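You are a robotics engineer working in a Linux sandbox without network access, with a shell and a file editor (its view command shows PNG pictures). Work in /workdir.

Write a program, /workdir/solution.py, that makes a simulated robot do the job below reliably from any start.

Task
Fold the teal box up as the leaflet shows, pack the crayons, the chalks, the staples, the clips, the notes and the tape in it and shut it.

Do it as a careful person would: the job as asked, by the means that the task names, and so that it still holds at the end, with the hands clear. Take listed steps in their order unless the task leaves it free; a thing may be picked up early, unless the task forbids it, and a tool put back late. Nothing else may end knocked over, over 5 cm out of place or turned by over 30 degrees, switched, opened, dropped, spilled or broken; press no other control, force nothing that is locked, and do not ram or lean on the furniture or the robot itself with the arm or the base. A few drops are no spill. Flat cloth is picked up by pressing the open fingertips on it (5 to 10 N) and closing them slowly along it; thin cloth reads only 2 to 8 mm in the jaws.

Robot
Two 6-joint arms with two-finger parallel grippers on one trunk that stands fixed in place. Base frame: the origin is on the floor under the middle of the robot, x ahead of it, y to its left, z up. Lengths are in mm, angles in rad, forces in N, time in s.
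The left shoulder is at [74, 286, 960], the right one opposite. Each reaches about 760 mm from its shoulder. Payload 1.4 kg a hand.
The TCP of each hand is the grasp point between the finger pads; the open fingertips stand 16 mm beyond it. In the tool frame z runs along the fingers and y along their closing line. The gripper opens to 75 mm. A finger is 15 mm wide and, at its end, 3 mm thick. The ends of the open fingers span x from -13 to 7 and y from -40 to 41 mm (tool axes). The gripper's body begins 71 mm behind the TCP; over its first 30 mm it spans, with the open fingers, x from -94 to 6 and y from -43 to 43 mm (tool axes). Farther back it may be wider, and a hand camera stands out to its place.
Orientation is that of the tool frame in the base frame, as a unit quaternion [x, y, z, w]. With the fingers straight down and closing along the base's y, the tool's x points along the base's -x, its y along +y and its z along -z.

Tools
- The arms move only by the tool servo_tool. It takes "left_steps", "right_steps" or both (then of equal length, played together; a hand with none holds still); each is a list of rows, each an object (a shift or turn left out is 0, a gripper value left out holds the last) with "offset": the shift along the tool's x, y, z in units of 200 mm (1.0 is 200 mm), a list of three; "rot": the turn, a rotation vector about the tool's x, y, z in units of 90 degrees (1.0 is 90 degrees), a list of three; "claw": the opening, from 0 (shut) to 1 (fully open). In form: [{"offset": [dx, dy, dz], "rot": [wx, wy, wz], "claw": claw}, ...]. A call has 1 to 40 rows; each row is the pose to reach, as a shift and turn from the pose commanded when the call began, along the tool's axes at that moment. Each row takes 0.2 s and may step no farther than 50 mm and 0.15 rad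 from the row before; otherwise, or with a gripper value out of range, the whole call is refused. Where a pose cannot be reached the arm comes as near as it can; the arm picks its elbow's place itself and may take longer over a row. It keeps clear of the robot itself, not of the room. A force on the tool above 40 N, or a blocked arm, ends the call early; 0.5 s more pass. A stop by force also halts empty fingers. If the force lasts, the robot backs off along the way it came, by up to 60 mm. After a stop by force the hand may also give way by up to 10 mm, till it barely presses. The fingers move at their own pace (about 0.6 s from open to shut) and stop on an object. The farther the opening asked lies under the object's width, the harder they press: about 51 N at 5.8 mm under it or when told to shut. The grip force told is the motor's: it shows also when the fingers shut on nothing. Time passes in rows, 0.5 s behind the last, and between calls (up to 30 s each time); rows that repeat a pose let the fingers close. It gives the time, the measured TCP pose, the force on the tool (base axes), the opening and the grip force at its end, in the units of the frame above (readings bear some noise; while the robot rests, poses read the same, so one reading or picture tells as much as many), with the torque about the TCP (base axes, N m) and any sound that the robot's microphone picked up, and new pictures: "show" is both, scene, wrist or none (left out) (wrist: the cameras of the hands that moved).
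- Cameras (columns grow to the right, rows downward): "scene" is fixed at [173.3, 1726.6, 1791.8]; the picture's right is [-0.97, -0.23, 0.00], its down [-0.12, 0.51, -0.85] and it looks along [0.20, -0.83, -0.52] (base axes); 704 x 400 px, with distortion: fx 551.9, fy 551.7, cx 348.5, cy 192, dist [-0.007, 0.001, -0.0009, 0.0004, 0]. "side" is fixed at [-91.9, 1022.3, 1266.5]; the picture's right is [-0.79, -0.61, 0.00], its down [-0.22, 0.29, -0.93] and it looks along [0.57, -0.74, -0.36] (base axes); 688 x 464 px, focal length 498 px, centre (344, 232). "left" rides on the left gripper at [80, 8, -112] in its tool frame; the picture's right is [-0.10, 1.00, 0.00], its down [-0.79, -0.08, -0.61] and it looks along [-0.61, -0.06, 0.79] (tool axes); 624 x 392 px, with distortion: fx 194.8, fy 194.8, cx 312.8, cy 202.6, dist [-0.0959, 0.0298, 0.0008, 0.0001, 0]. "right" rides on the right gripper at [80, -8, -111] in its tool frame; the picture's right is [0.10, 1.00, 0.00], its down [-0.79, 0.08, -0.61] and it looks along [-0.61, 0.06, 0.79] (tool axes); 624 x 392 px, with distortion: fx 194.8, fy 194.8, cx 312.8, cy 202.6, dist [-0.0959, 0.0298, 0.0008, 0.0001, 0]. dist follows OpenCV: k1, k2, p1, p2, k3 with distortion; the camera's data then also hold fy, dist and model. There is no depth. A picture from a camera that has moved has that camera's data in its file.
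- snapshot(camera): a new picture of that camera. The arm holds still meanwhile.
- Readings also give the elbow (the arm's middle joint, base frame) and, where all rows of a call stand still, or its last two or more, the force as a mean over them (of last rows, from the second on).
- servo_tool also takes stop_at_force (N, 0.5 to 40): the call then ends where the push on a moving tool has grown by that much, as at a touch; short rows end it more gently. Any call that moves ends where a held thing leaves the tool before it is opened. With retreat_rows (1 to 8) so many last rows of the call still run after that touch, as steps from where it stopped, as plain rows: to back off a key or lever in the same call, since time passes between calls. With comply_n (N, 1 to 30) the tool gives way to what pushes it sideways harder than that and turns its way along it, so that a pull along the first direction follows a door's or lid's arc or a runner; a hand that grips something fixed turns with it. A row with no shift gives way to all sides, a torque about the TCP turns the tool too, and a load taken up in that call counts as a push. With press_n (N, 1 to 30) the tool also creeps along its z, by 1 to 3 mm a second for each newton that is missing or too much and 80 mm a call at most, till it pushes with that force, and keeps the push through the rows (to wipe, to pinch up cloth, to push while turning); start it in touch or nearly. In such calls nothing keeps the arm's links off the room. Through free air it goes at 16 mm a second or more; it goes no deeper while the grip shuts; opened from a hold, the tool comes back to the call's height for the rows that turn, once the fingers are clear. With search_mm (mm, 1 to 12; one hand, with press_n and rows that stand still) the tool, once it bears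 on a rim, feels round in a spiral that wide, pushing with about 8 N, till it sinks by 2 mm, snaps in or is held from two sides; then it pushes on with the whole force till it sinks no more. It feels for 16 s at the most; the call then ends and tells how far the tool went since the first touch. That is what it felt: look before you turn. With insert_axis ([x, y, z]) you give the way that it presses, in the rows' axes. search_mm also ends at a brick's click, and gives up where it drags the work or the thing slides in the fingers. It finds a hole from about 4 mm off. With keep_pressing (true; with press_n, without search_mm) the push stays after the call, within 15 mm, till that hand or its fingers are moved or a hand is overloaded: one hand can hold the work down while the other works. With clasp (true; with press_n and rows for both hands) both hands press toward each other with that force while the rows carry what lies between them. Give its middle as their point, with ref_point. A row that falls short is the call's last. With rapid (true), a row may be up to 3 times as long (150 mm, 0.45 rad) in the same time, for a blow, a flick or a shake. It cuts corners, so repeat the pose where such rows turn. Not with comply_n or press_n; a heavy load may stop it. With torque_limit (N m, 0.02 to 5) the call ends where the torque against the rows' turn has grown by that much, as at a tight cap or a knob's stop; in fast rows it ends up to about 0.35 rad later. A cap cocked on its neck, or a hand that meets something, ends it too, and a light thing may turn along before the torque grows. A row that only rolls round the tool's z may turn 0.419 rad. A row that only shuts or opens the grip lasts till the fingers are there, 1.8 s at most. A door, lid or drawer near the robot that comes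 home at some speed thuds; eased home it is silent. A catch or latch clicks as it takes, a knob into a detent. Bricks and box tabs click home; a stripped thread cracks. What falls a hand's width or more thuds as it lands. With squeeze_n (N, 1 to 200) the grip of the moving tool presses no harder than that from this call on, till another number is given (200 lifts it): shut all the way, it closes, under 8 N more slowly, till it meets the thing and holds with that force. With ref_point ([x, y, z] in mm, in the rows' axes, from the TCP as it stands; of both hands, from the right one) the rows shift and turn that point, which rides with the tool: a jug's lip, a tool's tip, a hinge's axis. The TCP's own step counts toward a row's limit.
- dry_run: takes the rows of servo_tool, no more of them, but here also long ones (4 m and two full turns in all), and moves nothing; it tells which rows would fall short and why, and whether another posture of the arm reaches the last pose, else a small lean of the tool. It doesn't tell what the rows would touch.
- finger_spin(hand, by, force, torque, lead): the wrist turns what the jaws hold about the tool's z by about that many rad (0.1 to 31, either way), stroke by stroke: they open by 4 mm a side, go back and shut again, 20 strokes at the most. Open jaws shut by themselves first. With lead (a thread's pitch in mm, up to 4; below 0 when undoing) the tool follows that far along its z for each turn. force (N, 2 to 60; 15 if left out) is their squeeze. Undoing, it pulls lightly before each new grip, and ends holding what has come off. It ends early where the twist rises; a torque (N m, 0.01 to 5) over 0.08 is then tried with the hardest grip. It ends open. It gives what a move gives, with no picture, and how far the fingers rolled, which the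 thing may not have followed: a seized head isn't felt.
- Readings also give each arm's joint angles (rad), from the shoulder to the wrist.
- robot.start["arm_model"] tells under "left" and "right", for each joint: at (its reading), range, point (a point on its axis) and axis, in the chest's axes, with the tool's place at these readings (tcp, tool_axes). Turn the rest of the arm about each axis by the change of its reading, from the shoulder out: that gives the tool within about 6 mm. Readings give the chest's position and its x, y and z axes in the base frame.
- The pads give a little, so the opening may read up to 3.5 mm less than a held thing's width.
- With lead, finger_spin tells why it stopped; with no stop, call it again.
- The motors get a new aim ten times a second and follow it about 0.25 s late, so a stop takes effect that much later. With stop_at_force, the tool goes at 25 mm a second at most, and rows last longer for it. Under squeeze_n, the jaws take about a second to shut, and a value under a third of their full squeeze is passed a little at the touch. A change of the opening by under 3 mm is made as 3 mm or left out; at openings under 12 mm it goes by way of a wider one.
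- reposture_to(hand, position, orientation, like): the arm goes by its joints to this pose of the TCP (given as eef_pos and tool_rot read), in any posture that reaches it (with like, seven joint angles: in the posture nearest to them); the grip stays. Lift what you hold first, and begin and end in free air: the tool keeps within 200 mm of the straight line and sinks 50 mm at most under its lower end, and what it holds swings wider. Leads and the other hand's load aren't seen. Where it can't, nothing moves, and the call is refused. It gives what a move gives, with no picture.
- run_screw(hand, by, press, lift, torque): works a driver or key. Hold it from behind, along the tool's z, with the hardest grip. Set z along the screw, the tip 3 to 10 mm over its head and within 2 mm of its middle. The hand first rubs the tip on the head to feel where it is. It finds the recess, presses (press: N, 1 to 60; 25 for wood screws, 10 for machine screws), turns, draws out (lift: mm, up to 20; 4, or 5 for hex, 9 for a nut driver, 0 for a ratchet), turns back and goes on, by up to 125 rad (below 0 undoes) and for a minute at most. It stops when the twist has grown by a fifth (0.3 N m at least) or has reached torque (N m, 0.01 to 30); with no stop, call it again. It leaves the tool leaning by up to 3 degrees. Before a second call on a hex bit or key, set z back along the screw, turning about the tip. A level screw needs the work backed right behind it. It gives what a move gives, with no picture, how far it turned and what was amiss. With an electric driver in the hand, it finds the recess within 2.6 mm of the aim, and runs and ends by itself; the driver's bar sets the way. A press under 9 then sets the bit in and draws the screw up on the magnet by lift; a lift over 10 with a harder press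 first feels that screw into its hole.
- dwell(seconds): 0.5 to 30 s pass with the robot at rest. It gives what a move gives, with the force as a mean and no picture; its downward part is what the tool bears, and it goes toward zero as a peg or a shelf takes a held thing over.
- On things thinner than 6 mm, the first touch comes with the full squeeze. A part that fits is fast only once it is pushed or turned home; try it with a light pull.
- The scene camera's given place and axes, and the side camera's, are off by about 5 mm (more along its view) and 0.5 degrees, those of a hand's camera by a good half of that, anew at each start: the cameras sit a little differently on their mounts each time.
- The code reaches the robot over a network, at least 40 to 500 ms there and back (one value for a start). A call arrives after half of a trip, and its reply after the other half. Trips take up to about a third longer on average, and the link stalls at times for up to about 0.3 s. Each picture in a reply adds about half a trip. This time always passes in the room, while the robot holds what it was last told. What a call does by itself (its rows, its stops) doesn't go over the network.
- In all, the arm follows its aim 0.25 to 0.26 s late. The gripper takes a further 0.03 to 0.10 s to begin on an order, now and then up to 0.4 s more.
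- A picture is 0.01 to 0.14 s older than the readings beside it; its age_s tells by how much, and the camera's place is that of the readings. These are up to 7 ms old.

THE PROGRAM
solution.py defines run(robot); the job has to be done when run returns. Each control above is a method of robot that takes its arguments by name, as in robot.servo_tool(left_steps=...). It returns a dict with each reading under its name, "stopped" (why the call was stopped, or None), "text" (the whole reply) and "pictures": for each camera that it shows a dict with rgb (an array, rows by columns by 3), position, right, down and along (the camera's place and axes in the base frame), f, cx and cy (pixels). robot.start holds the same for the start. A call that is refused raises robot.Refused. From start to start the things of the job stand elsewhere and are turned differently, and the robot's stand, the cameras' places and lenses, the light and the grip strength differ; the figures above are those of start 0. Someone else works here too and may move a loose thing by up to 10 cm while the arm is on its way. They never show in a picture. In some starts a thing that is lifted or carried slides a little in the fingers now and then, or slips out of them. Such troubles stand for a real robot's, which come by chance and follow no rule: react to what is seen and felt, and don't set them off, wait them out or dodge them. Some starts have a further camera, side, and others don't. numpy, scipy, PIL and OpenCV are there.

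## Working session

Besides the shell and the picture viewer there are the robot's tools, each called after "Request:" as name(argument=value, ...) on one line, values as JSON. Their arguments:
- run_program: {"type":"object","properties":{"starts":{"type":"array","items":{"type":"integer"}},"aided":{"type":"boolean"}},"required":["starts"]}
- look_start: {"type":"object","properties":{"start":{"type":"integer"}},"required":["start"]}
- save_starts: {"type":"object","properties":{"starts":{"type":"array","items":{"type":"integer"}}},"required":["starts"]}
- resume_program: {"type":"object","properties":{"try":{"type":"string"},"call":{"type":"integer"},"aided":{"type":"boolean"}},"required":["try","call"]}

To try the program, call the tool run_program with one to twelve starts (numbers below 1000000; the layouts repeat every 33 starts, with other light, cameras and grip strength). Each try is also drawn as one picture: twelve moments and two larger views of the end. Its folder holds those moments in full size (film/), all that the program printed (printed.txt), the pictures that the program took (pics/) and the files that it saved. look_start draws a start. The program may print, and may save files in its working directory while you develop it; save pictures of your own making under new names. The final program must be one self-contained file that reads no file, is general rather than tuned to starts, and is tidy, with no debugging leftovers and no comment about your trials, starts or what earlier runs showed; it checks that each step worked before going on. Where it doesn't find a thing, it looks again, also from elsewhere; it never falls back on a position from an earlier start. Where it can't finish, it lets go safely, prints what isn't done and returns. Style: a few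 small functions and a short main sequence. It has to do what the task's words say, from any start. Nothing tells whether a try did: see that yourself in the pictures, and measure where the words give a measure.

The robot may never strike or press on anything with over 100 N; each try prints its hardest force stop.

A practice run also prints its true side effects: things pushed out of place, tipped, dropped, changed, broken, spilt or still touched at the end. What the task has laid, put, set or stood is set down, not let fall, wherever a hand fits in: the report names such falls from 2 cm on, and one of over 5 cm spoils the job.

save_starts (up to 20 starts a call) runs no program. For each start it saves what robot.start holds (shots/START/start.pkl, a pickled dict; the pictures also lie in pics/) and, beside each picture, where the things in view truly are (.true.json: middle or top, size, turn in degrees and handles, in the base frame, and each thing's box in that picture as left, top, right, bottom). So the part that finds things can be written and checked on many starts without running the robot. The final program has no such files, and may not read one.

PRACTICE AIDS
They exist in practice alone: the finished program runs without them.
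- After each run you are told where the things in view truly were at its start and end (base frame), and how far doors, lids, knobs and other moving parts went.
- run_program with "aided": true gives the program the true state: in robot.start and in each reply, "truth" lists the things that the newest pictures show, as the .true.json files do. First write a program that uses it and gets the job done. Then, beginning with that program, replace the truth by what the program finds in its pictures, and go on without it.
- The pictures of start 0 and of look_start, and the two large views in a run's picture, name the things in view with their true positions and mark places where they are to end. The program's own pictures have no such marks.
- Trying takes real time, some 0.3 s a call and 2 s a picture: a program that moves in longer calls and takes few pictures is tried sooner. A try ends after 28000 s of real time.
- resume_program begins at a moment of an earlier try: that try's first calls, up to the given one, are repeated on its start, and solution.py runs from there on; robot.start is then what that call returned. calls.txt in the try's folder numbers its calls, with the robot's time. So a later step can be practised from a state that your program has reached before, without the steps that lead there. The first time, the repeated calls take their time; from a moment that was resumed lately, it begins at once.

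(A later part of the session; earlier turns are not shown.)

```bash
cd /workdir; cat src/f_plan.py src/g_fold.py
```

```text
# ---------------------------------------------------------------- choosing how to work, and where

# Ways to do a step: for each, its data, the hand's poses in the box frame and a penalty.  The footing must lie on the
# table.  The hand bears down with the given force; that shifts it along its reach, so it should work across that.
# Where the step takes two hands, the other one presses the box down at one of the held points, or goes through one
# of the held sets of poses, clear of the walls.
Ways = collections.namedtuple('Ways', 'options poses penalties footing down across held walls', defaults=(0, 0 * X, None, None))

HOLD = 16
LEANS = np.array([turn(X, tilt) @ turn(Y, -pitch) @ turn(Z, roll)
                  for tilt in (0, -20, 20) for roll in (0, -45, 45) for pitch in (10, 25, 40)])
CELL, CELLS = np.array([25, 30, 15]), np.array([41, 45, 24])     # the grid of places (x, y, yaw) for the box


def clearance(poses, gap, points):
    """How far the hand stays from these points, and its body from the table, in each pose in the box frame."""
    parts = hand_parts(gap)
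    room = spots_at(poses, np.vstack([parts[0][4:], parts[1][4:], *parts[2:]]))[..., 2].min(-1)
    local = (points - poses[..., None, :3, 3]) @ poses[..., :3, :3]
    for part in parts:
        faces = np.unique(ConvexHull(part).equations.round(3), axis=0)
        room = np.minimum(room, (local @ faces[:, :3].T + faces[:, 3]).max(-1).min(-1))
    return room


def strain(room):
    return 40 * np.maximum(0.3 - room, 0) + 1e3 * np.maximum(0.08 - room, 0)


def arms_apart(first, second):
    """The room between two arms; the last but two axes of their balls list poses, of which any two may meet."""
    radii = [np.tile(RADII, balls.shape[-3]) for balls in (first, second)]
    a, b = (np.float32(balls).reshape(*balls.shape[:-3], -1, 3) for balls in (first, second))
    squares = (a * a).sum(-1)[..., None] + (b * b).sum(-1)[..., None, :] - 2 * a @ np.swapaxes(b, -1, -2)
    return ((np.sqrt(abs(squares)) - radii[1]).min(-1) - radii[0]).min(-1)


def bearing(arm, poses, down):
    """The arm's balls in these poses, and where it is told to go so as to bear down in them."""
    joints = arm.solve(poses)[0]
    return np.concatenate([arm.balls(joints, push) for push in ([None, -down * Z] if down else [None])], -3)


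def coming(arm, poses):
    """The arm's balls on its way from where it is parked to just over each of these poses."""
    start, ends = arm.solve(arm.parked)[0], arm.solve(shift(0, 0, 70) @ poses)[0]
    return arm.balls(start + (ends[..., None, :] - start) * np.array([[0.5], [0.75], [1]]))


def holds(arm, frames, held, leans):
    """Sets of poses in which an arm could hold the box, for each of the frames."""
    if held.ndim > 2:
        return frames[:, None, None] @ held
    spots = spots_at(frames, held)
    out = unit((spots - arm.shoulder) * [1, 1, 0])
    poses = np.tile(np.eye(4), (*spots.shape[:2], 1, 1))
    poses[..., :3, :] = np.stack([-out, np.cross(Z, out), 0 * out - Z, spots], -1)
    return (poses[:, :, None] @ leans).reshape(len(frames), -1, 1, 4, 4)


def holding(job, worker, ways, frames, places, poses):
    """The other hand's holds in each frame, and what each costs while the worker goes through its poses in these places."""
    arm = job.other(worker)
    spots = holds(arm, frames, ways.held, LEANS if len(frames) == 1 else LEANS[:3])
    walls = clearance(inv(frames)[:, None] @ spots[:, :, 0], 0, ways.walls)
    own = (strain(arm.room(spots, HOLD).min(-1)) + 25 * (1 + spots[..., -1, 2, 2]) + 3 * intrusion(job, spots).max(-1)
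           + 4 * np.maximum(12 - walls, 0))
    balls, theirs = bearing(arm, spots, HOLD), np.hstack([coming(worker, poses[:, 0]), bearing(worker, poses, ways.down)])
    between = np.array([arms_apart(balls[place], other) for place, other in zip(places, theirs)])
    return spots, own[places] + 0.5 * np.maximum(45 - between, 0) + 2 * np.maximum(18 - between, 0)


def costs(job, ways, frames):
    """The cost of each way for each arm, with the box in each of these frames."""
    poses, across = frames[:, None, None] @ ways.poses, frames[:, None, :3, :3] @ ways.across
    overhang = np.maximum(job.edge - spots_at(frames, ways.footing)[..., 0].min(1), 0)
    table = np.zeros((len(frames), 2, 1)) + ways.penalties + (5 * overhang[:, None] + 3 * intrusion(job, poses).max(2))[:, None]
    for own, arm in zip(np.swapaxes(table, 0, 1), job.arms):
        reach = (poses[..., :3, 3] - arm.shoulder) * [1, 1, 0]
        own += strain(arm.room(poses, ways.down).min(2)) + np.maximum(norm(reach, axis=-1).max(2) - 450, 0) / 6
        own += 100 * np.maximum(abs((unit(reach[:, :, 0]) * across).sum(-1) + 0.1) - 0.5, 0)
        if ways.held is not None:
            hopeful = own <= np.minimum(own.min(1, keepdims=True) + 15, max(own.min() + 15, 45))
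            places, index = np.unique(np.nonzero(hopeful)[0], return_inverse=True)
            own[hopeful] += holding(job, arm, ways, frames[places], index, poses[hopeful])[1].min(1)
            own[~hopeful] += 300
    return table


def choose(job, ways):
    """The best arm and way where the box lies; the other arm is parked."""
    table = costs(job, ways, job.frame[None])[0]
    arm, way = np.unravel_index(table.argmin(), table.shape)
    park(job, job.arms[1 - arm])
    trace(job, job.arms[arm], f'choose {table.min():.0f}')
    return job.arms[arm], ways.options[way]


def choose_pair(job, ways):
    """The best working arm and way for two hands, and the other hand's poses in the box frame; the worker is parked."""
    frames, places = job.frame[None], [0] * len(ways.poses)
    spots, extras = zip(*(holding(job, arm, ways, frames, places, job.frame @ ways.poses) for arm in job.arms))
    table = costs(job, ways._replace(held=None), frames)[0, ..., None] + extras
    arm, way, hold = np.unravel_index(table.argmin(), table.shape)
    park(job, job.arms[arm])
    trace(job, job.arms[arm], f'choose hold {(inv(job.frame) @ spots[arm][0, hold])[0, :3, 3].round()} cost {table.min():.0f} {extras[arm][way, hold]:.0f}')
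    return job.arms[arm], ways.options[way], inv(job.frame) @ spots[arm][0, hold]


def press(job, arm, spot, gap=None, force=HOLD):
    """Come down gently on a spot of the box and bear on it."""
    job.move(arm, job.aims([shift(0, 0, 13) @ spot], gap), squeeze_n=200)
    job.move(arm, job.aims([shift(0, 0, -3) @ spot] * 2) + job.aims([spot], down=force), step=1.7)


def hold_floor(job, ways, path, height, force=HOLD):
    """Press the floor down with one hand and bring the other over the start of its path; gives that arm and its way."""
    arm, option, (spot,) = choose_pair(job, ways)
    hover(job, job.other(arm), spot, 0, 70)
    press(job, job.other(arm), spot, 0, force)
    start = path(option)[0]
    job.travel(arm, job.frame @ shift(0, 0, height) @ start.pose, start.gap)
    measure(job, arm, job.picture(arm))
    return arm, option


def lift_off(job, arm):
    job.move(arm, [Aim(), Aim(shift(0, 0, 8) @ arm.goal), Aim(shift(0, 0, 100) @ arm.goal)])


def pinch(point, direction, flip):
    """The jaws across the flat card, their tips at this point of it and pointing this way along it."""
    along = np.r_[cos_sin(direction), 0]
    return pose(np.array([np.cross(flip * Z, along), flip * Z, along]).T, [*point, CARD / 2])


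def side_grips(job, rows, pitches, depth):
    """Grips from above on the sides that stand up, and their penalties."""
    sides = {name: sign for name, sign in (('left side', -1), ('right side', 1)) if job.angles[name] > 50}
    grips = np.array([job.panel(name) @ pinch((sign * (152 - depth), y), 90 + sign * 90 + pitch, flip)
                      for name, sign in sides.items() for y in rows for pitch in pitches for flip in (1, -1)])
    return grips, 3 * np.maximum(8 - clearance(grips, 24, job.raised(sides)), 0)


def grasp(job, arm, grip, gap, force):
    """Close the jaws on a standing panel."""
    hover(job, arm, grip @ shift(0, 0, -45), gap, 25)
    job.move(arm, job.aims([grip @ shift(0, 0, -45), grip]), step=12)
    job.move(arm, job.aims([grip] * 4, 0), squeeze_n=force)
    if arm.opening < 0.8:
        raise Stopped


def release(job, arm, gap):
    back = arm.goal @ shift(0, 0, -45)
    job.move(arm, [Aim()] * 2 + [Aim(None, gap)] * 3 + [Aim(back), Aim(shift(0, 0, 45) @ back)], squeeze_n=200)


def crowding(job, frames):
    """By how much the box comes too near to other things, or to the robot, in each of these frames."""
    rim = spots_at(frames, job.rim()[::6])
    return np.maximum(12 - np.minimum(on_map(job.clearing, rim), rim[..., 0] - 100).min(-1), 0)


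def carry(job, arm, grip, route):
    """Take the box by a side and slide it along a route."""
    park(job, job.other(arm))
    grasp(job, arm, grip, 30, 30)
    job.move(arm, [Aim(shift(0, 0, 4) @ frame @ grip) for frame in route] + [Aim(route[-1] @ grip)], step=15)
    job.frame = route[-1]
    release(job, arm, 30)
    look(job, arm)


def free_places(job):
    """The cells of the grid round the box through which it may slide, its own first, and the frames there."""
    cells = np.indices(CELLS).reshape(3, -1).T
    places = place_of(job.frame) + ((cells + CELLS // 2) % CELLS - CELLS // 2) * CELL
    near = (abs(places[:, :2] - [job.edge + 180, 210]) < [150, 290]).all(1) | (cells == 0).all(1)
    frames = np.array([on_table(*place) for place in places[near]])
    middles = spots_at(frames, [job.rim().mean(0)])[:, 0, 0]
    free = (crowding(job, frames) <= crowding(job, frames[0]) + 1) & (middles >= min(job.edge + 65, middles[0]))
    return cells[near][free], frames[free]


def slides(job, frames, pairs, grips, penalties):
    """The least effort of sliding the box from the first frame to each, and the step before on that way.

    Nodes number the frames: first with the box let go, then for each grip of each arm.
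    """
    poses, count = frames[:, None] @ grips, len(frames)
    tolls = np.hstack([strain(arm.room(poses) - intrusion(job, poses) / 50) for arm in job.arms])
    usable, (a, b) = tolls < 45, pairs.T
    (pair, hand), (place, grip) = np.nonzero(usable[a] & usable[b]), np.nonzero(usable)
    lengths = 0.7 * norm(np.c_[(frames[a] - frames[b])[:, :2, 3] / 30, (frames[a] - frames[b])[:, :2, 0] * 4], axis=1)
    efforts = np.r_[lengths[pair] + tolls[a[pair], hand] / 15, 3 + np.tile(penalties, 2)[grip] / 2 + tolls[usable] / 6]
    ends = np.r_[a[pair] + count * (hand + 1), place], np.r_[b[pair] + count * (hand + 1), place + count * (grip + 1)]
    return dijkstra(coo_matrix((efforts, ends), 2 * [count + tolls.size]), False, 0, True)


def plan_carries(job, steps, limit, urgent):
    """The carries that take the box to the best place for these steps, and the cost of the urgent ones there."""
    (cells, frames), (grips, penalties) = free_places(job), side_grips(job, (-25, 25), range(-30, 31, 15), 28)
    pairs = cKDTree(cells, boxsize=CELLS).query_pairs(1.5, output_type='ndarray')
    efforts, before = slides(job, frames, pairs, grips, penalties + 15 * (1 + grips[:, 2, 2]))
    count = len(frames)
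    each, wanted = np.full((len(steps), count), 1e3), np.nonzero(np.isfinite(efforts[:count]))[0]
    for row, ways in zip(each, steps):
        for batch in np.array_split(wanted, len(wanted) // 200 + 1):
            row[batch] = costs(job, ways, frames[batch]).min((1, 2))
        wanted = wanted[each[0, wanted] <= each[0].min() + 100]
    worst = each[:urgent].max(0)
    around = np.bincount(pairs.ravel(), np.minimum(worst, 150)[pairs[:, ::-1].ravel()] - 40, count) / 18
    target = (worst + np.minimum(each, 2 * limit).sum(0) + 0.2 * around + efforts[:count] + 5 * crowding(job, frames)).argmin()
    nodes = [target]
    while nodes[0]:
        nodes.insert(0, before[nodes[0]])
    hops = [(divmod(hand - 1, len(grips)), np.array(list(part)) % count)
            for hand, part in itertools.groupby(nodes, lambda node: node // count) if hand]
    trace(job, job.left, f'arrange {worst[0]:.0f} -> {place_of(frames[target]).round()} {each[:, target].round()} hops {[(arm, len(p)) for (arm, _), p in hops]}')
    return [(job.arms[arm], grips[grip], frames[route]) for (arm, grip), route in hops], worst[target]


def arrange(job, steps, limit=18, urgent=1):
    """Unless the urgent first of these steps go well where the box lies, slide it to where all of them go best."""
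    enough = limit
    for _ in range(3):
        here = max(costs(job, ways, job.frame[None]).min() for ways in steps[:urgent])
        if here <= enough or max(map(job.angles.get, SIDES)) <= 50:
            return
        carries, there = plan_carries(job, steps, limit, urgent)
        for details in carries if there < here - 10 else ():
            carry(job, *details)
        enough = max(limit, there + 20)


def review(job, guesses):
    """Find out with the nearer hand's camera which of the guesses at the box's angles has come true."""
    arm = min(job.arms, key=lambda arm: norm(job.local(arm)[:3, 3]))
    attempt(job, park, job, job.other(arm))
    examine(job, arm, guesses)
    mark(job)


def work_on(job, name, wanted, step, tries):
    """Repeat a step till a panel rests at the wanted angle or beyond, looking after each time; tells whether it does."""
    for _ in range(tries):
        if job.angles[name] >= wanted:
            break
        attempt(job, step)
        before = job.angles[name]
        review(job, outcomes(job, name, *((-60, 108) if 'ear' in name else (max(before - 12, 0), min(before + 60, 108)))))
    return job.angles[name] >= wanted
# ---------------------------------------------------------------- creasing a flap with one hand

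LEAN, NIP = 50, 9


class Crease:
    """A way for the jaws to stand across a hinge: one finger on the flat card, the other beyond the flap's edge."""

    def __init__(self, name, along, flip, pitch):
        _, self.outward, distance, outline = PANELS[name]
        self.length = max(np.dot(outline, self.outward[:2])) - distance
        self.force = 2.1 * np.ptp(np.dot(outline, np.cross(Z, self.outward)[:2])) / self.length
        self.hinge = self.outward * distance + abs(np.cross(Z, self.outward)) * along
        self.name, self.flip, self.pitch = name, flip, pitch

    def pose(self, inside, lean, gap, height=0):
        """The inner fingertip this far inside the hinge, the hand leaning inward over it."""
        cos, sin = cos_sin(lean)
        span, across = self.outward * cos + Z * sin, self.flip * np.cross(self.outward, Z)
        along = self.outward * sin - Z * cos
        axes = np.array([across, np.cross(along, across), along]).T @ turn(Y, -self.pitch)[:3, :3]
        corner = axes[:, 0] * (5 if self.pitch > 0 else -7 if self.pitch < 0 else 0)
        return pose(axes, self.hinge - self.outward * inside + Z * (CARD + height) + span * gap / 2 - corner)

    def stance(self, inside, angle, depth):
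        """The lean and the gap at which the outer finger holds the flap at this angle, its edge that far up the pad."""
        cos, sin = cos_sin(angle)
        edge = np.array([inside + self.length * cos, self.length * sin - CARD / 2])
        face = edge - 9 * np.array([cos, sin]) + CARD / 2 * np.array([sin, -cos])
        lean = heading(edge) - np.degrees(np.arcsin(min(depth / norm(edge), 1)))
        lean = np.clip(min(max(lean, angle - 90), heading(face)), -3, LEAN)
        crossing = (inside * sin + CARD) / np.sin(np.radians(angle - lean)) if angle > 90 + lean else 0
        return lean, max(edge @ cos_sin(lean), crossing)


def crease_ways(job, name):
    middle = 200 if 'wing' in name else 0
    options = [Crease(name, middle + along, flip, pitch)
               for along in (-16, 16) for flip in (1, -1) for pitch in range(-15, 36, 5)]
    poses = np.array([[way.pose(20, lean, 50) for lean in (-3, LEAN)] for way in options])
    free = clearance(poses, 50, job.raised([name, *(other for other in NAMES if PANELS[other][0] == name)])).min(1)
    footing = [way.hinge + way.outward * reach for way in (options[0], options[-1]) for reach in (15, -60)]
    return Ways(options, poses, [abs(way.pitch) for way in options] + 10 * np.maximum(10 - free, 0), footing, 27, PANELS[name][1])


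def stand(job, arm, way, inside, lean, gap, force):
    """Set the inner finger down on the card and press."""
    hover(job, arm, way.pose(inside, lean, gap), gap, 45)
    press(job, arm, way.pose(inside, lean, gap), gap, force)


def let_go(job, arm, way, inside, held, free):
    """Let the flap spring back, going from one lean and gap to another about the inner finger, and lift the hand off."""
    stances = np.linspace(held, free, 6)[1:]
    job.move(arm, [Aim(job.frame @ way.pose(inside, lean, gap), gap, -6 * Z) for lean, gap in stances])
    job.move(arm, job.aims([way.pose(inside, *free, height) for height in (0, 6, 70)]))


def pry(job, arm, way, extra, down=25):
    """Break a flat flap's crease: nip its cut edge against the finger on the card and rock the hand inward."""
    away = unit((way.hinge - apply(inv(job.frame), arm.shoulder)) * [1, 1, 0]) @ way.outward
    gap, lean = way.length + NIP + 5.5, -4 - 4 * max(away, 0) - extra       # the load tips the hand away from the shoulder
    stand(job, arm, way, NIP, lean, gap, down)
    job.move(arm, job.aims([way.pose(NIP, lean, gap - 5)] * 6, 0, down), squeeze_n=22)
    job.move(arm, job.aims([way.pose(NIP, lean, gap - 6) for lean in np.linspace(lean + 8, 32, 5)], 0, down))
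    job.move(arm, job.aims([way.pose(NIP, LEAN, gap - 7)], 0, down), squeeze_n=2 * way.force)
    trace(job, arm, f'pry {away:.1f} {lean:.0f}')
    let_go(job, arm, way, NIP, (LEAN, gap - 7), (10, JAWS))


def flatten(job, arm, way, inside, seconds, force=28):
    """With the outer fingertip on the flap that leans far over, press it down onto the card and let it up again."""
    def aim(angle, force):
        cos, sin = cos_sin(angle)
        radius = min(way.length - 7, inside * cos_sin(48)[1] / cos_sin(228 - angle)[1])
        tip = radius * np.array([cos, sin]) + CARD / 2 * np.array([sin, -cos - 1]) + [inside, 0]
        return job.placed([Aim(way.pose(inside, heading(tip), norm(tip)), norm(tip), -force * (Z + way.outward / 4))])[0]

    job.move(arm, [aim(angle, force) for angle in (138, 144, 150, 156, 162, 168, 174, 174, 174)], step=8, squeeze_n=200)
    job.wait(seconds)
    trace(job, arm, 'flat')
    job.move(arm, [aim(angle, force) for angle, force in ((165, 20), (150, 14), (135, 12))], step=8)


def fold_over(job, arm, way, most, seconds=0, down=24):
    """Stand one finger on the card and carry the raised flap over with the other, like a pair of compasses."""
    start = job.angles[way.name]
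    depth = 12 if start > 50 else min(way.length * cos_sin(start)[1], 30)
    inside = max(spot for spot in range(10, int(way.length) + 7) if way.stance(spot, start, depth)[1] < JAWS - 7)
    lean, gap = way.stance(inside, start, depth)
    most = min(most, LEAN + np.degrees(np.arccos(max((4 - inside * cos_sin(LEAN)[0]) / way.length, -1))))
    stand(job, arm, way, inside, lean, JAWS, down)
    stances = [(lean, opening) for opening in np.linspace(JAWS, gap, 5)]
    stances += [way.stance(inside, angle, depth) for angle in np.r_[start:most:6, [most] * 3]]
    job.move(arm, [Aim(job.frame @ way.pose(inside, lean, gap), max(gap - 4, 0), -down * Z)
                   for lean, gap in stances], squeeze_n=2.5 * way.force)
    trace(job, arm, f'fold {inside} {most:.0f} {stances[-1][0]:.0f} {stances[-1][1]:.0f}')
    if seconds:
        flatten(job, arm, way, inside, seconds)
    let_go(job, arm, way, inside, stances[-1], (max(lean, 3), JAWS))


def crease(job, name, wanted, later=(), tries=9):
    """Bend a flap of the flat card so far over that it comes to rest at the wanted angle."""
    def step():
        arrange(job, [crease_ways(job, flap) for flap in (name, *later)])
        arm, way = choose(job, crease_ways(job, name))
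        trace(job, arm, f'choose way {way.flip} {way.pitch}')
        if job.angles[name] < 8:
            pry(job, arm, way, next(extras))
        elif job.angles[name] <= 50:
            fold_over(job, arm, way, 117)
        else:
            fold_over(job, arm, way, 132 if wanted > 75 else 126, 0 if wanted < 75 else 12)

    extras = itertools.cycle((0, 2.5, -2))
    return work_on(job, name, wanted, step, tries)
```

```bash
cd /workdir; cat src/h_tray.py src/i_pack.py
```

```text
# ---------------------------------------------------------------- ears and walls

FINGERTIPS = np.array([(x, y, z) for xs, half, z in (((-7, 5), 3, 0), ((-28, 5), 8.7, -30)) for x in xs for y in (-half, half)])


def floor_points(rows):
    return np.array([(x, y, CARD) for x in (-55, 0, 55) for y in rows])


def behind_ear(job, name, yaw, angle):
    """The pose in which the shut fingertips touch the back of an ear at this angle, leaning so that they alone do."""
    side, outward = PANELS[name][:2]
    ear = job.panel(name, {name: angle, side: 90})
    ahead, hand = ear[:3, 2], pointing((0, 0, 0), yaw)
    reaches = apply(hand, FINGERTIPS) @ ahead
    hand = turn(np.cross(ahead, Z), heading([30, reaches[4:].max() - reaches[:4].max() + 2])) @ hand
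    corners = apply(hand, FINGERTIPS[:4])
    middle = corners.mean(0)
    height = np.interp(angle, (0, 60), (8.5, 17)) + middle[2] - corners[:, 2].min()
    depth = ((corners - middle) @ ahead).max()
    return shift(*apply(ear, (106.5 + height) * PANELS[side][1] + 113 * outward - depth * Z) - middle) @ hand


def ear_ways(job, name):
    """Hands for sweeping an ear.  They must touch it low down at first, or the side leans over and the ear jams."""
    yaws = range(0, 360, 20)
    poses = np.array([[behind_ear(job, name, yaw, angle) for angle in (-68, -20, 30, 90, 145)] for yaw in yaws])
    free = clearance(poses, 0, job.raised([name])).min(1)
    penalties = 60 * (1 + poses[:, :, 2, 2]).mean(1) + 2 * np.maximum(5 - free, 0)
    held = floor_points(-PANELS[name][1][1] * np.array([0, 42]))
    return Ways(yaws, poses, penalties, floor_points([-40, 40]), held=held, walls=job.raised()[::2])


def fold_ear(job, name, later=()):
    """Sweep an ear in with the shut fingertips, while the other hand holds the floor."""
    def sweep(yaw):
        start = job.angles[name]
        return [Aim(behind_ear(job, name, yaw, angle), 0, job.panel(name, {name: angle})[:3, 2] * np.clip((angle - start) / 10, 0, 1.8))
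                for angle in np.linspace(start - 24, ends[0], 18)]

    def step():
        ways = ear_ways(job, name)
        arrange(job, [ways, *later], 25)
        arm, yaw = hold_floor(job, ways, sweep, 70)
        aims = job.placed(sweep(yaw))
        job.move(arm, aims + aims[-1:] * 2, step=15)
        trace(job, arm, f'ear {yaw} {job.local(arm)[:3, 2].round(1)} {job.local(arm)[:3, 0].round(1)}')
        ends.pop(0)
        back = job.aims([behind_ear(job, name, yaw, angle) for angle in range(130, 49, -20)])
        job.move(arm, back + [Aim(shift(0, 0, 70) @ back[-1].pose)])
        park(job, arm)
        lift_off(job, job.other(arm))

    ends = [145, 151, 157, 160, 160]
    require(work_on(job, name, 66, step, 5), f'the {name} would not fold')


def tipped(wall, angle):
    """The tray's pose when tipped over a wall's hinge."""
    outward = PANELS[wall][1]
    return turn(np.cross(Z, outward), angle, 74 * outward)


def tip_ways(job, wall, most):
    outward = PANELS[wall][1]
    grips, penalties = side_grips(job, outward[1] * np.array([20, 33, 46]), range(-40, 41, 10), 36)
    poses = np.array([tipped(wall, angle) for angle in np.linspace(0, most, 4)]) @ grips[:, None]
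    beyond = job.raised()[(job.raised() @ outward > 120) | (job.raised()[:, 2] < 0)]
    penalties += 2 * np.maximum(12 - clearance(poses[:, -1], 0, beyond), 0) + 8 - grips[:, :3, 3] @ outward / 6
    return Ways(grips, poses, penalties, [(x, outward[1] * y, 0) for x in (-70, 70) for y in (0, 145)], down=5)


def raise_wall(job, wall, most, later=()):
    """Take the tray by a side and tip it over a wall's hinge, so that the table bends the wall up."""
    def step():
        arrange(job, [tip_ways(job, wall, most), *later])
        arm, grip = choose(job, tip_ways(job, wall, most))
        grasp(job, arm, grip, 26, 200)
        route = [tipped(wall, angle) @ grip for angle in np.linspace(0, most, 13)]
        job.move(arm, job.aims(route + route[-1:] * 3, 0, 5))
        trace(job, arm, 'tip')
        job.move(arm, job.aims(route[::-2], 0, 2) + job.aims([grip]))
        release(job, arm, 34)

    require(work_on(job, wall, 22, step, 4), f'the {wall} would not rise')


# The front flap's way over the ears: the angles of its three creases, the hand's lean and gap, the push in and up.
# The wall is eased back before the flap comes down, so that the ears which it drove inward lie against it again.
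RAISING = [(90, 20, 9, 8, 55, 8, -6), (91, 36, 9, 8, 55, 6, -8), (84, 48, 9, 8, 55, -3, -9), (85, 68, 9, 5, 55, -3, -10),
           (88, 88, 10, 0, 55, -1, -12)]
CURLING = [(91, 90, 25, 0, 44, -1, -16), (91, 85, 50, 0, 30, 0, -14), (91, 80, 80, 0, 14, 0, -10), (90, 90, 90, 0, 9, 0, -5)]
# For a flap that is bent already: the outer fingertip's y and z, the hand's lean and gap, the push in and up.
PROPPING = [(-128, 26, 35, 72, 0, 0), (-100, 28, 35, 72, 1, 0), (-78, 36, 35, 72, 9, 0), (-78, 36, 33, 50, 7, -4),
            (-78, 35, 20, 44, 4, -10), (-79, 34, 8, 44, 1, -13)]
FLAP = ['front wall', 'wall top', 'inner wall']
HANDS = list(itertools.product((1, -1), (0, 10, 20)))        # which way round the hand is, and its lean along the wall


def behind_flap(job, hand, wall, top, fold, lean, gap):
    """The pose with the inner fingertip behind the front flap's end, at these angles of its creases."""
    flip, pitch = hand
    edge = apply(job.panel('inner wall', dict(zip(FLAP, (wall, top, fold)))), [-20 * flip, -169, 0])
    cos, sin = cos_sin(max(wall + top + fold, 100 - lean))
    tip = np.maximum(edge + 11 * np.array([0, cos, -sin]) - Y * 3 * (wall + top + fold < 190), [-np.inf, -np.inf, 0])
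    return pointing(tip, 90, lean, 90 * flip) @ turn(Y, -pitch) @ shift(0, -flip * gap / 2, 0)


def before_wall(hand, y, z, lean, gap):
    """The pose with the outer fingertip at a point in front of the wall."""
    flip, pitch = hand
    return pointing([-20 * flip, y, z], 90, lean, 90 * flip) @ turn(Y, -pitch) @ shift(0, flip * gap / 2, 0)


def astride(hand, rock=0):
    """The pose with the jaws deep down on both sides of the double wall."""
    flip, pitch = hand
    return pointing([-10 * flip, -68, 16], 90, 0, 90 * flip) @ turn(Y, -pitch) @ turn(Y, -rock, -15 * Z)


def roll_path(job, hand):
    """The aims that take the front flap from where it stands to where it is shut."""
    wall, top, fold = (job.angles[name] for name in FLAP)
    rows = [(max(wall, 30), top, fold, 10, 55, -2, 0), (max(70, wall), top + 5, fold + 4, 10, 55, 4, -1), *RAISING, *CURLING]
    aims = [Aim(behind_flap(job, hand, *row[:5]), row[4], (0, *row[5:])) for row in rows]
    propping = [Aim(before_wall(hand, *row[:4]), row[3], (0, *row[4:])) for row in PROPPING]
    return aims if top + fold < 30 else propping + aims[-len(CURLING):]


def roll_ways(job):
    rolling = np.array([[roll_path(job, hand)[index].pose for index in (0, 2, -4)] for hand in HANDS])
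    held = np.array([(x, y, CARD) for x in (-45, 0, 45) for y in (30, 55)])
    return Ways(HANDS, np.hstack([rolling, rock_ways().poses]), [5 - pitch / 4 for _, pitch in HANDS],
                floor_points([-74, 55]), 16, -0.6 * Y, held, job.raised()[::2])


def rock_ways():
    poses = np.array([[astride(hand, -12), astride(hand, 12)] for hand in HANDS])
    return Ways(HANDS, poses, [pitch / 4 for _, pitch in HANDS], floor_points([-74, 55]), down=21)


def top_ways():
    spots = np.array([turn(Y, tilt, np.array([0, -66, 50])) @ pointing([0, -66, 50], 90, 4, roll)
                      for tilt in range(-30, 31, 10) for roll in (0, 180)])
    return Ways(spots, spots[:, None], 60 * (1 + spots[:, 2, 2]), floor_points([-74, 0]), down=22)


def rock_in(job, arm, hand):
    """Squeeze the double wall and rock it downward, so that its tabs find their slots."""
    job.move(arm, job.aims([astride(hand)] * 6, 0), squeeze_n=24)
    rocks = [astride(hand, rock) for rock in (0, 12, -12, 12, -12, 12, -12, 0) for _ in range(3)]
    job.move(arm, job.aims(rocks, 0, 21), step=10)
    trace(job, arm, 'rocked')
    job.move(arm, job.aims([astride(hand)] * 2) + job.aims([astride(hand)] * 4 + [shift(0, 0, 90) @ astride(hand)], 50),
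             squeeze_n=200)


def steadied(arm, aim, axis):
    """An aim set back along an axis, since its downward push shifts the hand where the card gives way."""
    joints = arm.solve(aim.pose)[0]
    drift = (arm.tip(joints + arm.give(joints, aim.push * Z)) - arm.tip(joints))[:3, 3] @ axis
    return aim._replace(pose=shift(*-0.45 * drift * axis) @ aim.pose)


def roll_flap(job):
    """Roll the front flap over the ears with one finger and squeeze it shut against the other."""
    arrange(job, [roll_ways(job), top_ways()], 25)
    arm, hand = hold_floor(job, roll_ways(job), lambda hand: roll_path(job, hand), 45, 21)
    job.move(job.other(arm), [Aim(None, None, job.frame[:3, :3] @ [0, -3, -21])])
    aims = [steadied(arm, aim, job.frame[:3, 1]) for aim in job.placed(roll_path(job, hand))]
    for part in (aims[:-7], aims[-7:-5], aims[-5:-4], aims[-4:-2], aims[-2:] + [aims[-1]._replace(gap=0)] * 4):
        job.move(arm, part + part[-1:], step=5, squeeze_n=200)
        trace(job, arm, 'roll')
    if 7 < arm.opening < 12:
        job.angles.update(dict.fromkeys(FLAP, 90))
        job.move(arm, [Aim(None, 20)] * 3 + job.aims([astride(hand)]), step=8)
        lift_off(job, job.other(arm))
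        park(job, job.other(arm))
        return rock_in(job, arm, hand)
    job.move(arm, [Aim(None, 55)] * 3 + job.aims([shift(0, -10, 90) @ astride(hand)]), step=8)
    park(job, arm)
    lift_off(job, job.other(arm))


def seat_wall(job):
    """Press the double wall down on its top."""
    arrange(job, [top_ways()])
    arm, spot = choose(job, top_ways())
    hover(job, arm, spot, 0, 80)
    press(job, arm, spot, 0, 22)
    trace(job, arm, 'top')
    job.move(arm, job.aims([spot, shift(0, 0, 80) @ spot]))


def rock_again(job):
    arrange(job, [rock_ways(), top_ways()])
    arm, hand = choose(job, rock_ways())
    hover(job, arm, astride(hand), 40)
    job.move(arm, job.aims([astride(hand)]), step=8)
    rock_in(job, arm, hand)


def lock_wall(job):
    """Make the double front wall and work it down till its tabs click home."""
    def is_double():
        return job.clicks or sum(map(job.angles.get, FLAP)) > 240

    sprung = itertools.product(range(12, 69, 8), range(0, 61, 10), (0, 25, 45, 65))
    guesses = [dict(zip(FLAP, angles)) for angles in (*sprung, (90, 90, 90))]
    for _ in range(8):
        attempt(job, rock_again if is_double() else roll_flap, job)
        if not job.clicks:
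            review(job, guesses)
        if is_double():
            job.angles.update(dict.fromkeys([*FLAP, *SIDES, 'left front ear', 'right front ear'], 90))
            attempt(job, seat_wall, job)
        if job.clicks:
            return
    raise Failed('the front wall would not lock')
# ---------------------------------------------------------------- packing

AWKWARD = 35                                                 # the cost of a grip beyond which a thing is drawn near first


def slot_of(job, name):
    """Where a thing goes in the box: on the floor, or on the other one of its stack if that is packed."""
    stack = THINGS[name].stack
    below = sum(thing.size[2] for other, thing in THINGS.items() if thing.stack == stack and other not in job.things)
    return np.array([stack, 10, CARD + below])


def grips_on(name):
    """Grips across a thing's width, in its frame, with the lowest corner of the fingertips on what it stands on."""
    yaws = range(0, 360, {'tape': 30, 'notes': 90}.get(name, 180))
    hands = np.array([pointing((0, 0, 0), yaw, pitch) for yaw in yaws for pitch in range(-20, 41, 10)])
    tips = hands[:, :3, 2] * [8, 8, 0] - Z * spots_at(hands, FINGERTIPS[:4])[..., 2].min(1)[:, None]
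    return np.array([shift(*tip) @ hand for tip, hand in zip(tips, hands)]), np.repeat(yaws, len(hands) // len(yaws))


def reaching(job, arm, name, hands, gap):
    """The cost for an arm of coming down to each of these poses in a thing's frame."""
    frame = job.things[name]
    others = [apply(inv(frame) @ job.things[other], corners_of(other)) for other in job.things if other != name]
    room = np.minimum(arm.room(frame @ hands), arm.room(frame @ shift(0, 0, 60) @ hands))
    free = clearance(hands, gap, np.vstack([*others, -Z * 1e3]))
    return strain(room) + 3 * intrusion(job, frame @ hands) + 8 * np.maximum(8 - free, 0) + 15 * (1 + hands[:, 2, 2])


def pack_ways(job, name):
    """The ways to take a thing from where it lies to its slot: the grip on it and its frame in the box."""
    (grips, yaws), width = grips_on(name), THINGS[name].size[1]
    options = [(grip, shift(*slot_of(job, name)) @ turn(Z, way - yaw)) for way in (90, -90) for grip, yaw in zip(grips, yaws)]
    poses = np.array([[shift(0, 0, height) @ slot @ grip for height in (3, 70)] for grip, slot in options])
    fetching = np.tile([reaching(job, arm, name, grips, width + 24) for arm in job.arms], 2)
    free = clearance(poses, width + 6, job.raised()).min(1)
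    return Ways(options, poses, fetching + 8 * np.maximum(4 - free, 0), floor_points([-60, 60]))


def level_of(job, frame):
    return BOARD if on_map(job.clearing, frame[None, :3, 3])[0] == 0 else TABLE


def seek(job, name):
    """Look for a thing all over the table."""
    for _ in range(2):
        frame = locate(survey(job), name, BOARD)
        if frame is not None:
            job.things[name] = frame
            return
    raise Failed(f'the {name} could not be found')


def sight(job, arm, name, grip):
    """Hover over a thing, looking till it stays put; tells whether it is about where it was thought to be."""
    for _ in range(3):
        known = job.things[name]
        job.travel(arm, known @ shift(0, 0, 60) @ grip, JAWS)
        seen = locate([job.picture(arm)], name, level_of(job, known))
        if seen is None:
            seek(job, name)
            return False
        period = {'tape': 1, 'notes': 90}.get(name, 180)
        twist = (place_of(seen)[2] - place_of(known)[2] + period / 2) % period - period / 2
        job.things[name] = pose(known[:3, :3], seen[:3, 3]) @ turn(Z, twist)
        distance, angle = apart(known, job.things[name])
        if distance > 45 or angle > 20 or distance < 10:
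            return distance < 10 and angle <= 20
    return False


def draw_near(job, name):
    """Press on a thing that lies too far off to be gripped, and slide it toward the near part of its board."""
    frame, top = job.things[name], Z * THINGS[name].size[2]
    arm = min(job.arms, key=lambda arm: norm(arm.shoulder - frame[:3, 3]))
    inward = unit((arm.shoulder - frame[:3, 3]) * [1, 1, 0])
    pull = (job.board + 80 * inward - frame[:3, 3]) * [1, 1, 0] if frame[2, 3] == BOARD else 80 * inward
    hands = inv(frame) @ np.array([pointing(frame[:3, 3] + top + 5 * inward, heading(-inward), pitch, roll)
                                   for pitch in range(10, 61, 5) for roll in (0, 90, -90)])
    hand = hands[reaching(job, arm, name, hands, 0).argmin()]
    park(job, job.other(arm))
    if sight(job, arm, name, hand):
        spot, moved = job.things[name] @ hand, shift(*pull * min(1, 90 / norm(pull)))
        job.move(arm, [Aim(shift(0, 0, 14) @ spot, 0)] * 3, step=12, squeeze_n=200)
        job.move(arm, [Aim(shift(0, 0, -3) @ spot), Aim(spot, 0, -7 * Z)], step=1.5)
        job.move(arm, [Aim(moved @ spot, 0, 3 * unit(pull) - 7 * Z), Aim(None, 0, -7 * Z)], step=8)
        trace(job, arm, 'drawn')
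        job.things[name] = moved @ job.things[name]
        lift_off(job, arm)


def take(job, arm, name, grip):
    """Feel for what the thing stands on with the open fingertips, grip it and lift it."""
    width, spot = THINGS[name].size[1], job.things[name] @ grip
    job.move(arm, [Aim(shift(0, 0, 35) @ spot, min(width + 24, JAWS)), Aim(shift(0, 0, 10) @ spot)], step=12, squeeze_n=200)
    job.move(arm, [Aim(shift(0, 0, -7) @ spot, None, -2 * Z)], step=1.5)
    spot = shift(0, 0, (arm.tip() - spot)[2, 3] + 4.5) @ spot
    trace(job, arm, f'touch {(arm.tip() - job.things[name] @ grip)[:3, 3]}')
    job.move(arm, [Aim(spot)] * 2 + [Aim(spot, 0)] * 6, squeeze_n=GRIP)
    arm.load = name
    if job.holds(arm):
        job.move(arm, [Aim(shift(0, 0, 30) @ spot)], step=8)
    else:
        job.move(arm, [Aim(None, min(width + 24, JAWS))] * 4, squeeze_n=200)
        arm.load = None


def put(job, arm, grip, slot):
    """Set the held thing down in its slot, unless it is lost on the way."""
    hover(job, arm, slot @ grip, None, 70)
    if job.holds(arm):
        job.move(arm, job.aims([shift(0, 0, 10) @ slot @ grip]), step=10)
        job.move(arm, job.aims([shift(0, 0, -3) @ slot @ grip], down=1.5), step=1.5)
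        trace(job, arm, f'set {(job.local(arm) - slot @ grip)[:3, 3]}')
        here, gap, arm.load = shift(0, 0, (arm.tip() - arm.goal)[2, 3] + 1) @ arm.goal, arm.opening + 8, None
        job.move(arm, [Aim(here, gap)] * 4 + [Aim(shift(0, 0, 70) @ here)], step=10, squeeze_n=200)


def is_packed(job, arm, name):
    """Whether the thing is seen lying in the box."""
    slot = slot_of(job, name)
    for height, roll in ((90, 0), (130, 50), (130, -50)):
        job.travel(arm, job.frame @ job.from_shoulder(arm, np.add(slot, Z * height), 10, roll), JAWS)
        view = job.picture(arm)
        spots = [apply(inv(job.frame), view.on_plane(patch, TABLE + slot[2] + 18)) for patch in patches(view, name)]
        if any((abs(spot.mean(0))[:2] < [90, 55]).all() and np.ptp(spot, axis=0).max() > 25 for spot in spots):
            return True
    return False


def pack(job, name):
    """Fetch a thing and set it down in the box."""
    for index in range(9):
        if pack_ways(job, name).penalties.min() > AWKWARD and index % 4 < 3:
            attempt(job, draw_near, job, name)
            continue
        arrange(job, [pack_ways(job, name), lid_ways(job)], 60)
        arm, (grip, slot) = choose(job, pack_ways(job, name))
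        if sight(job, arm, name, grip):
            attempt(job, take, job, arm, name, grip)
        if arm.load:
            for _ in range(3):
                if job.holds(arm):
                    attempt(job, put, job, arm, shift(0, 0, 2.5) @ grip, slot)
            require(not job.holds(arm), f'the {name} could not be set down')
            arm.load = None
            if is_packed(job, arm, name):
                del job.things[name]
                return mark(job)
    raise Failed(f'the {name} could not be packed')
```

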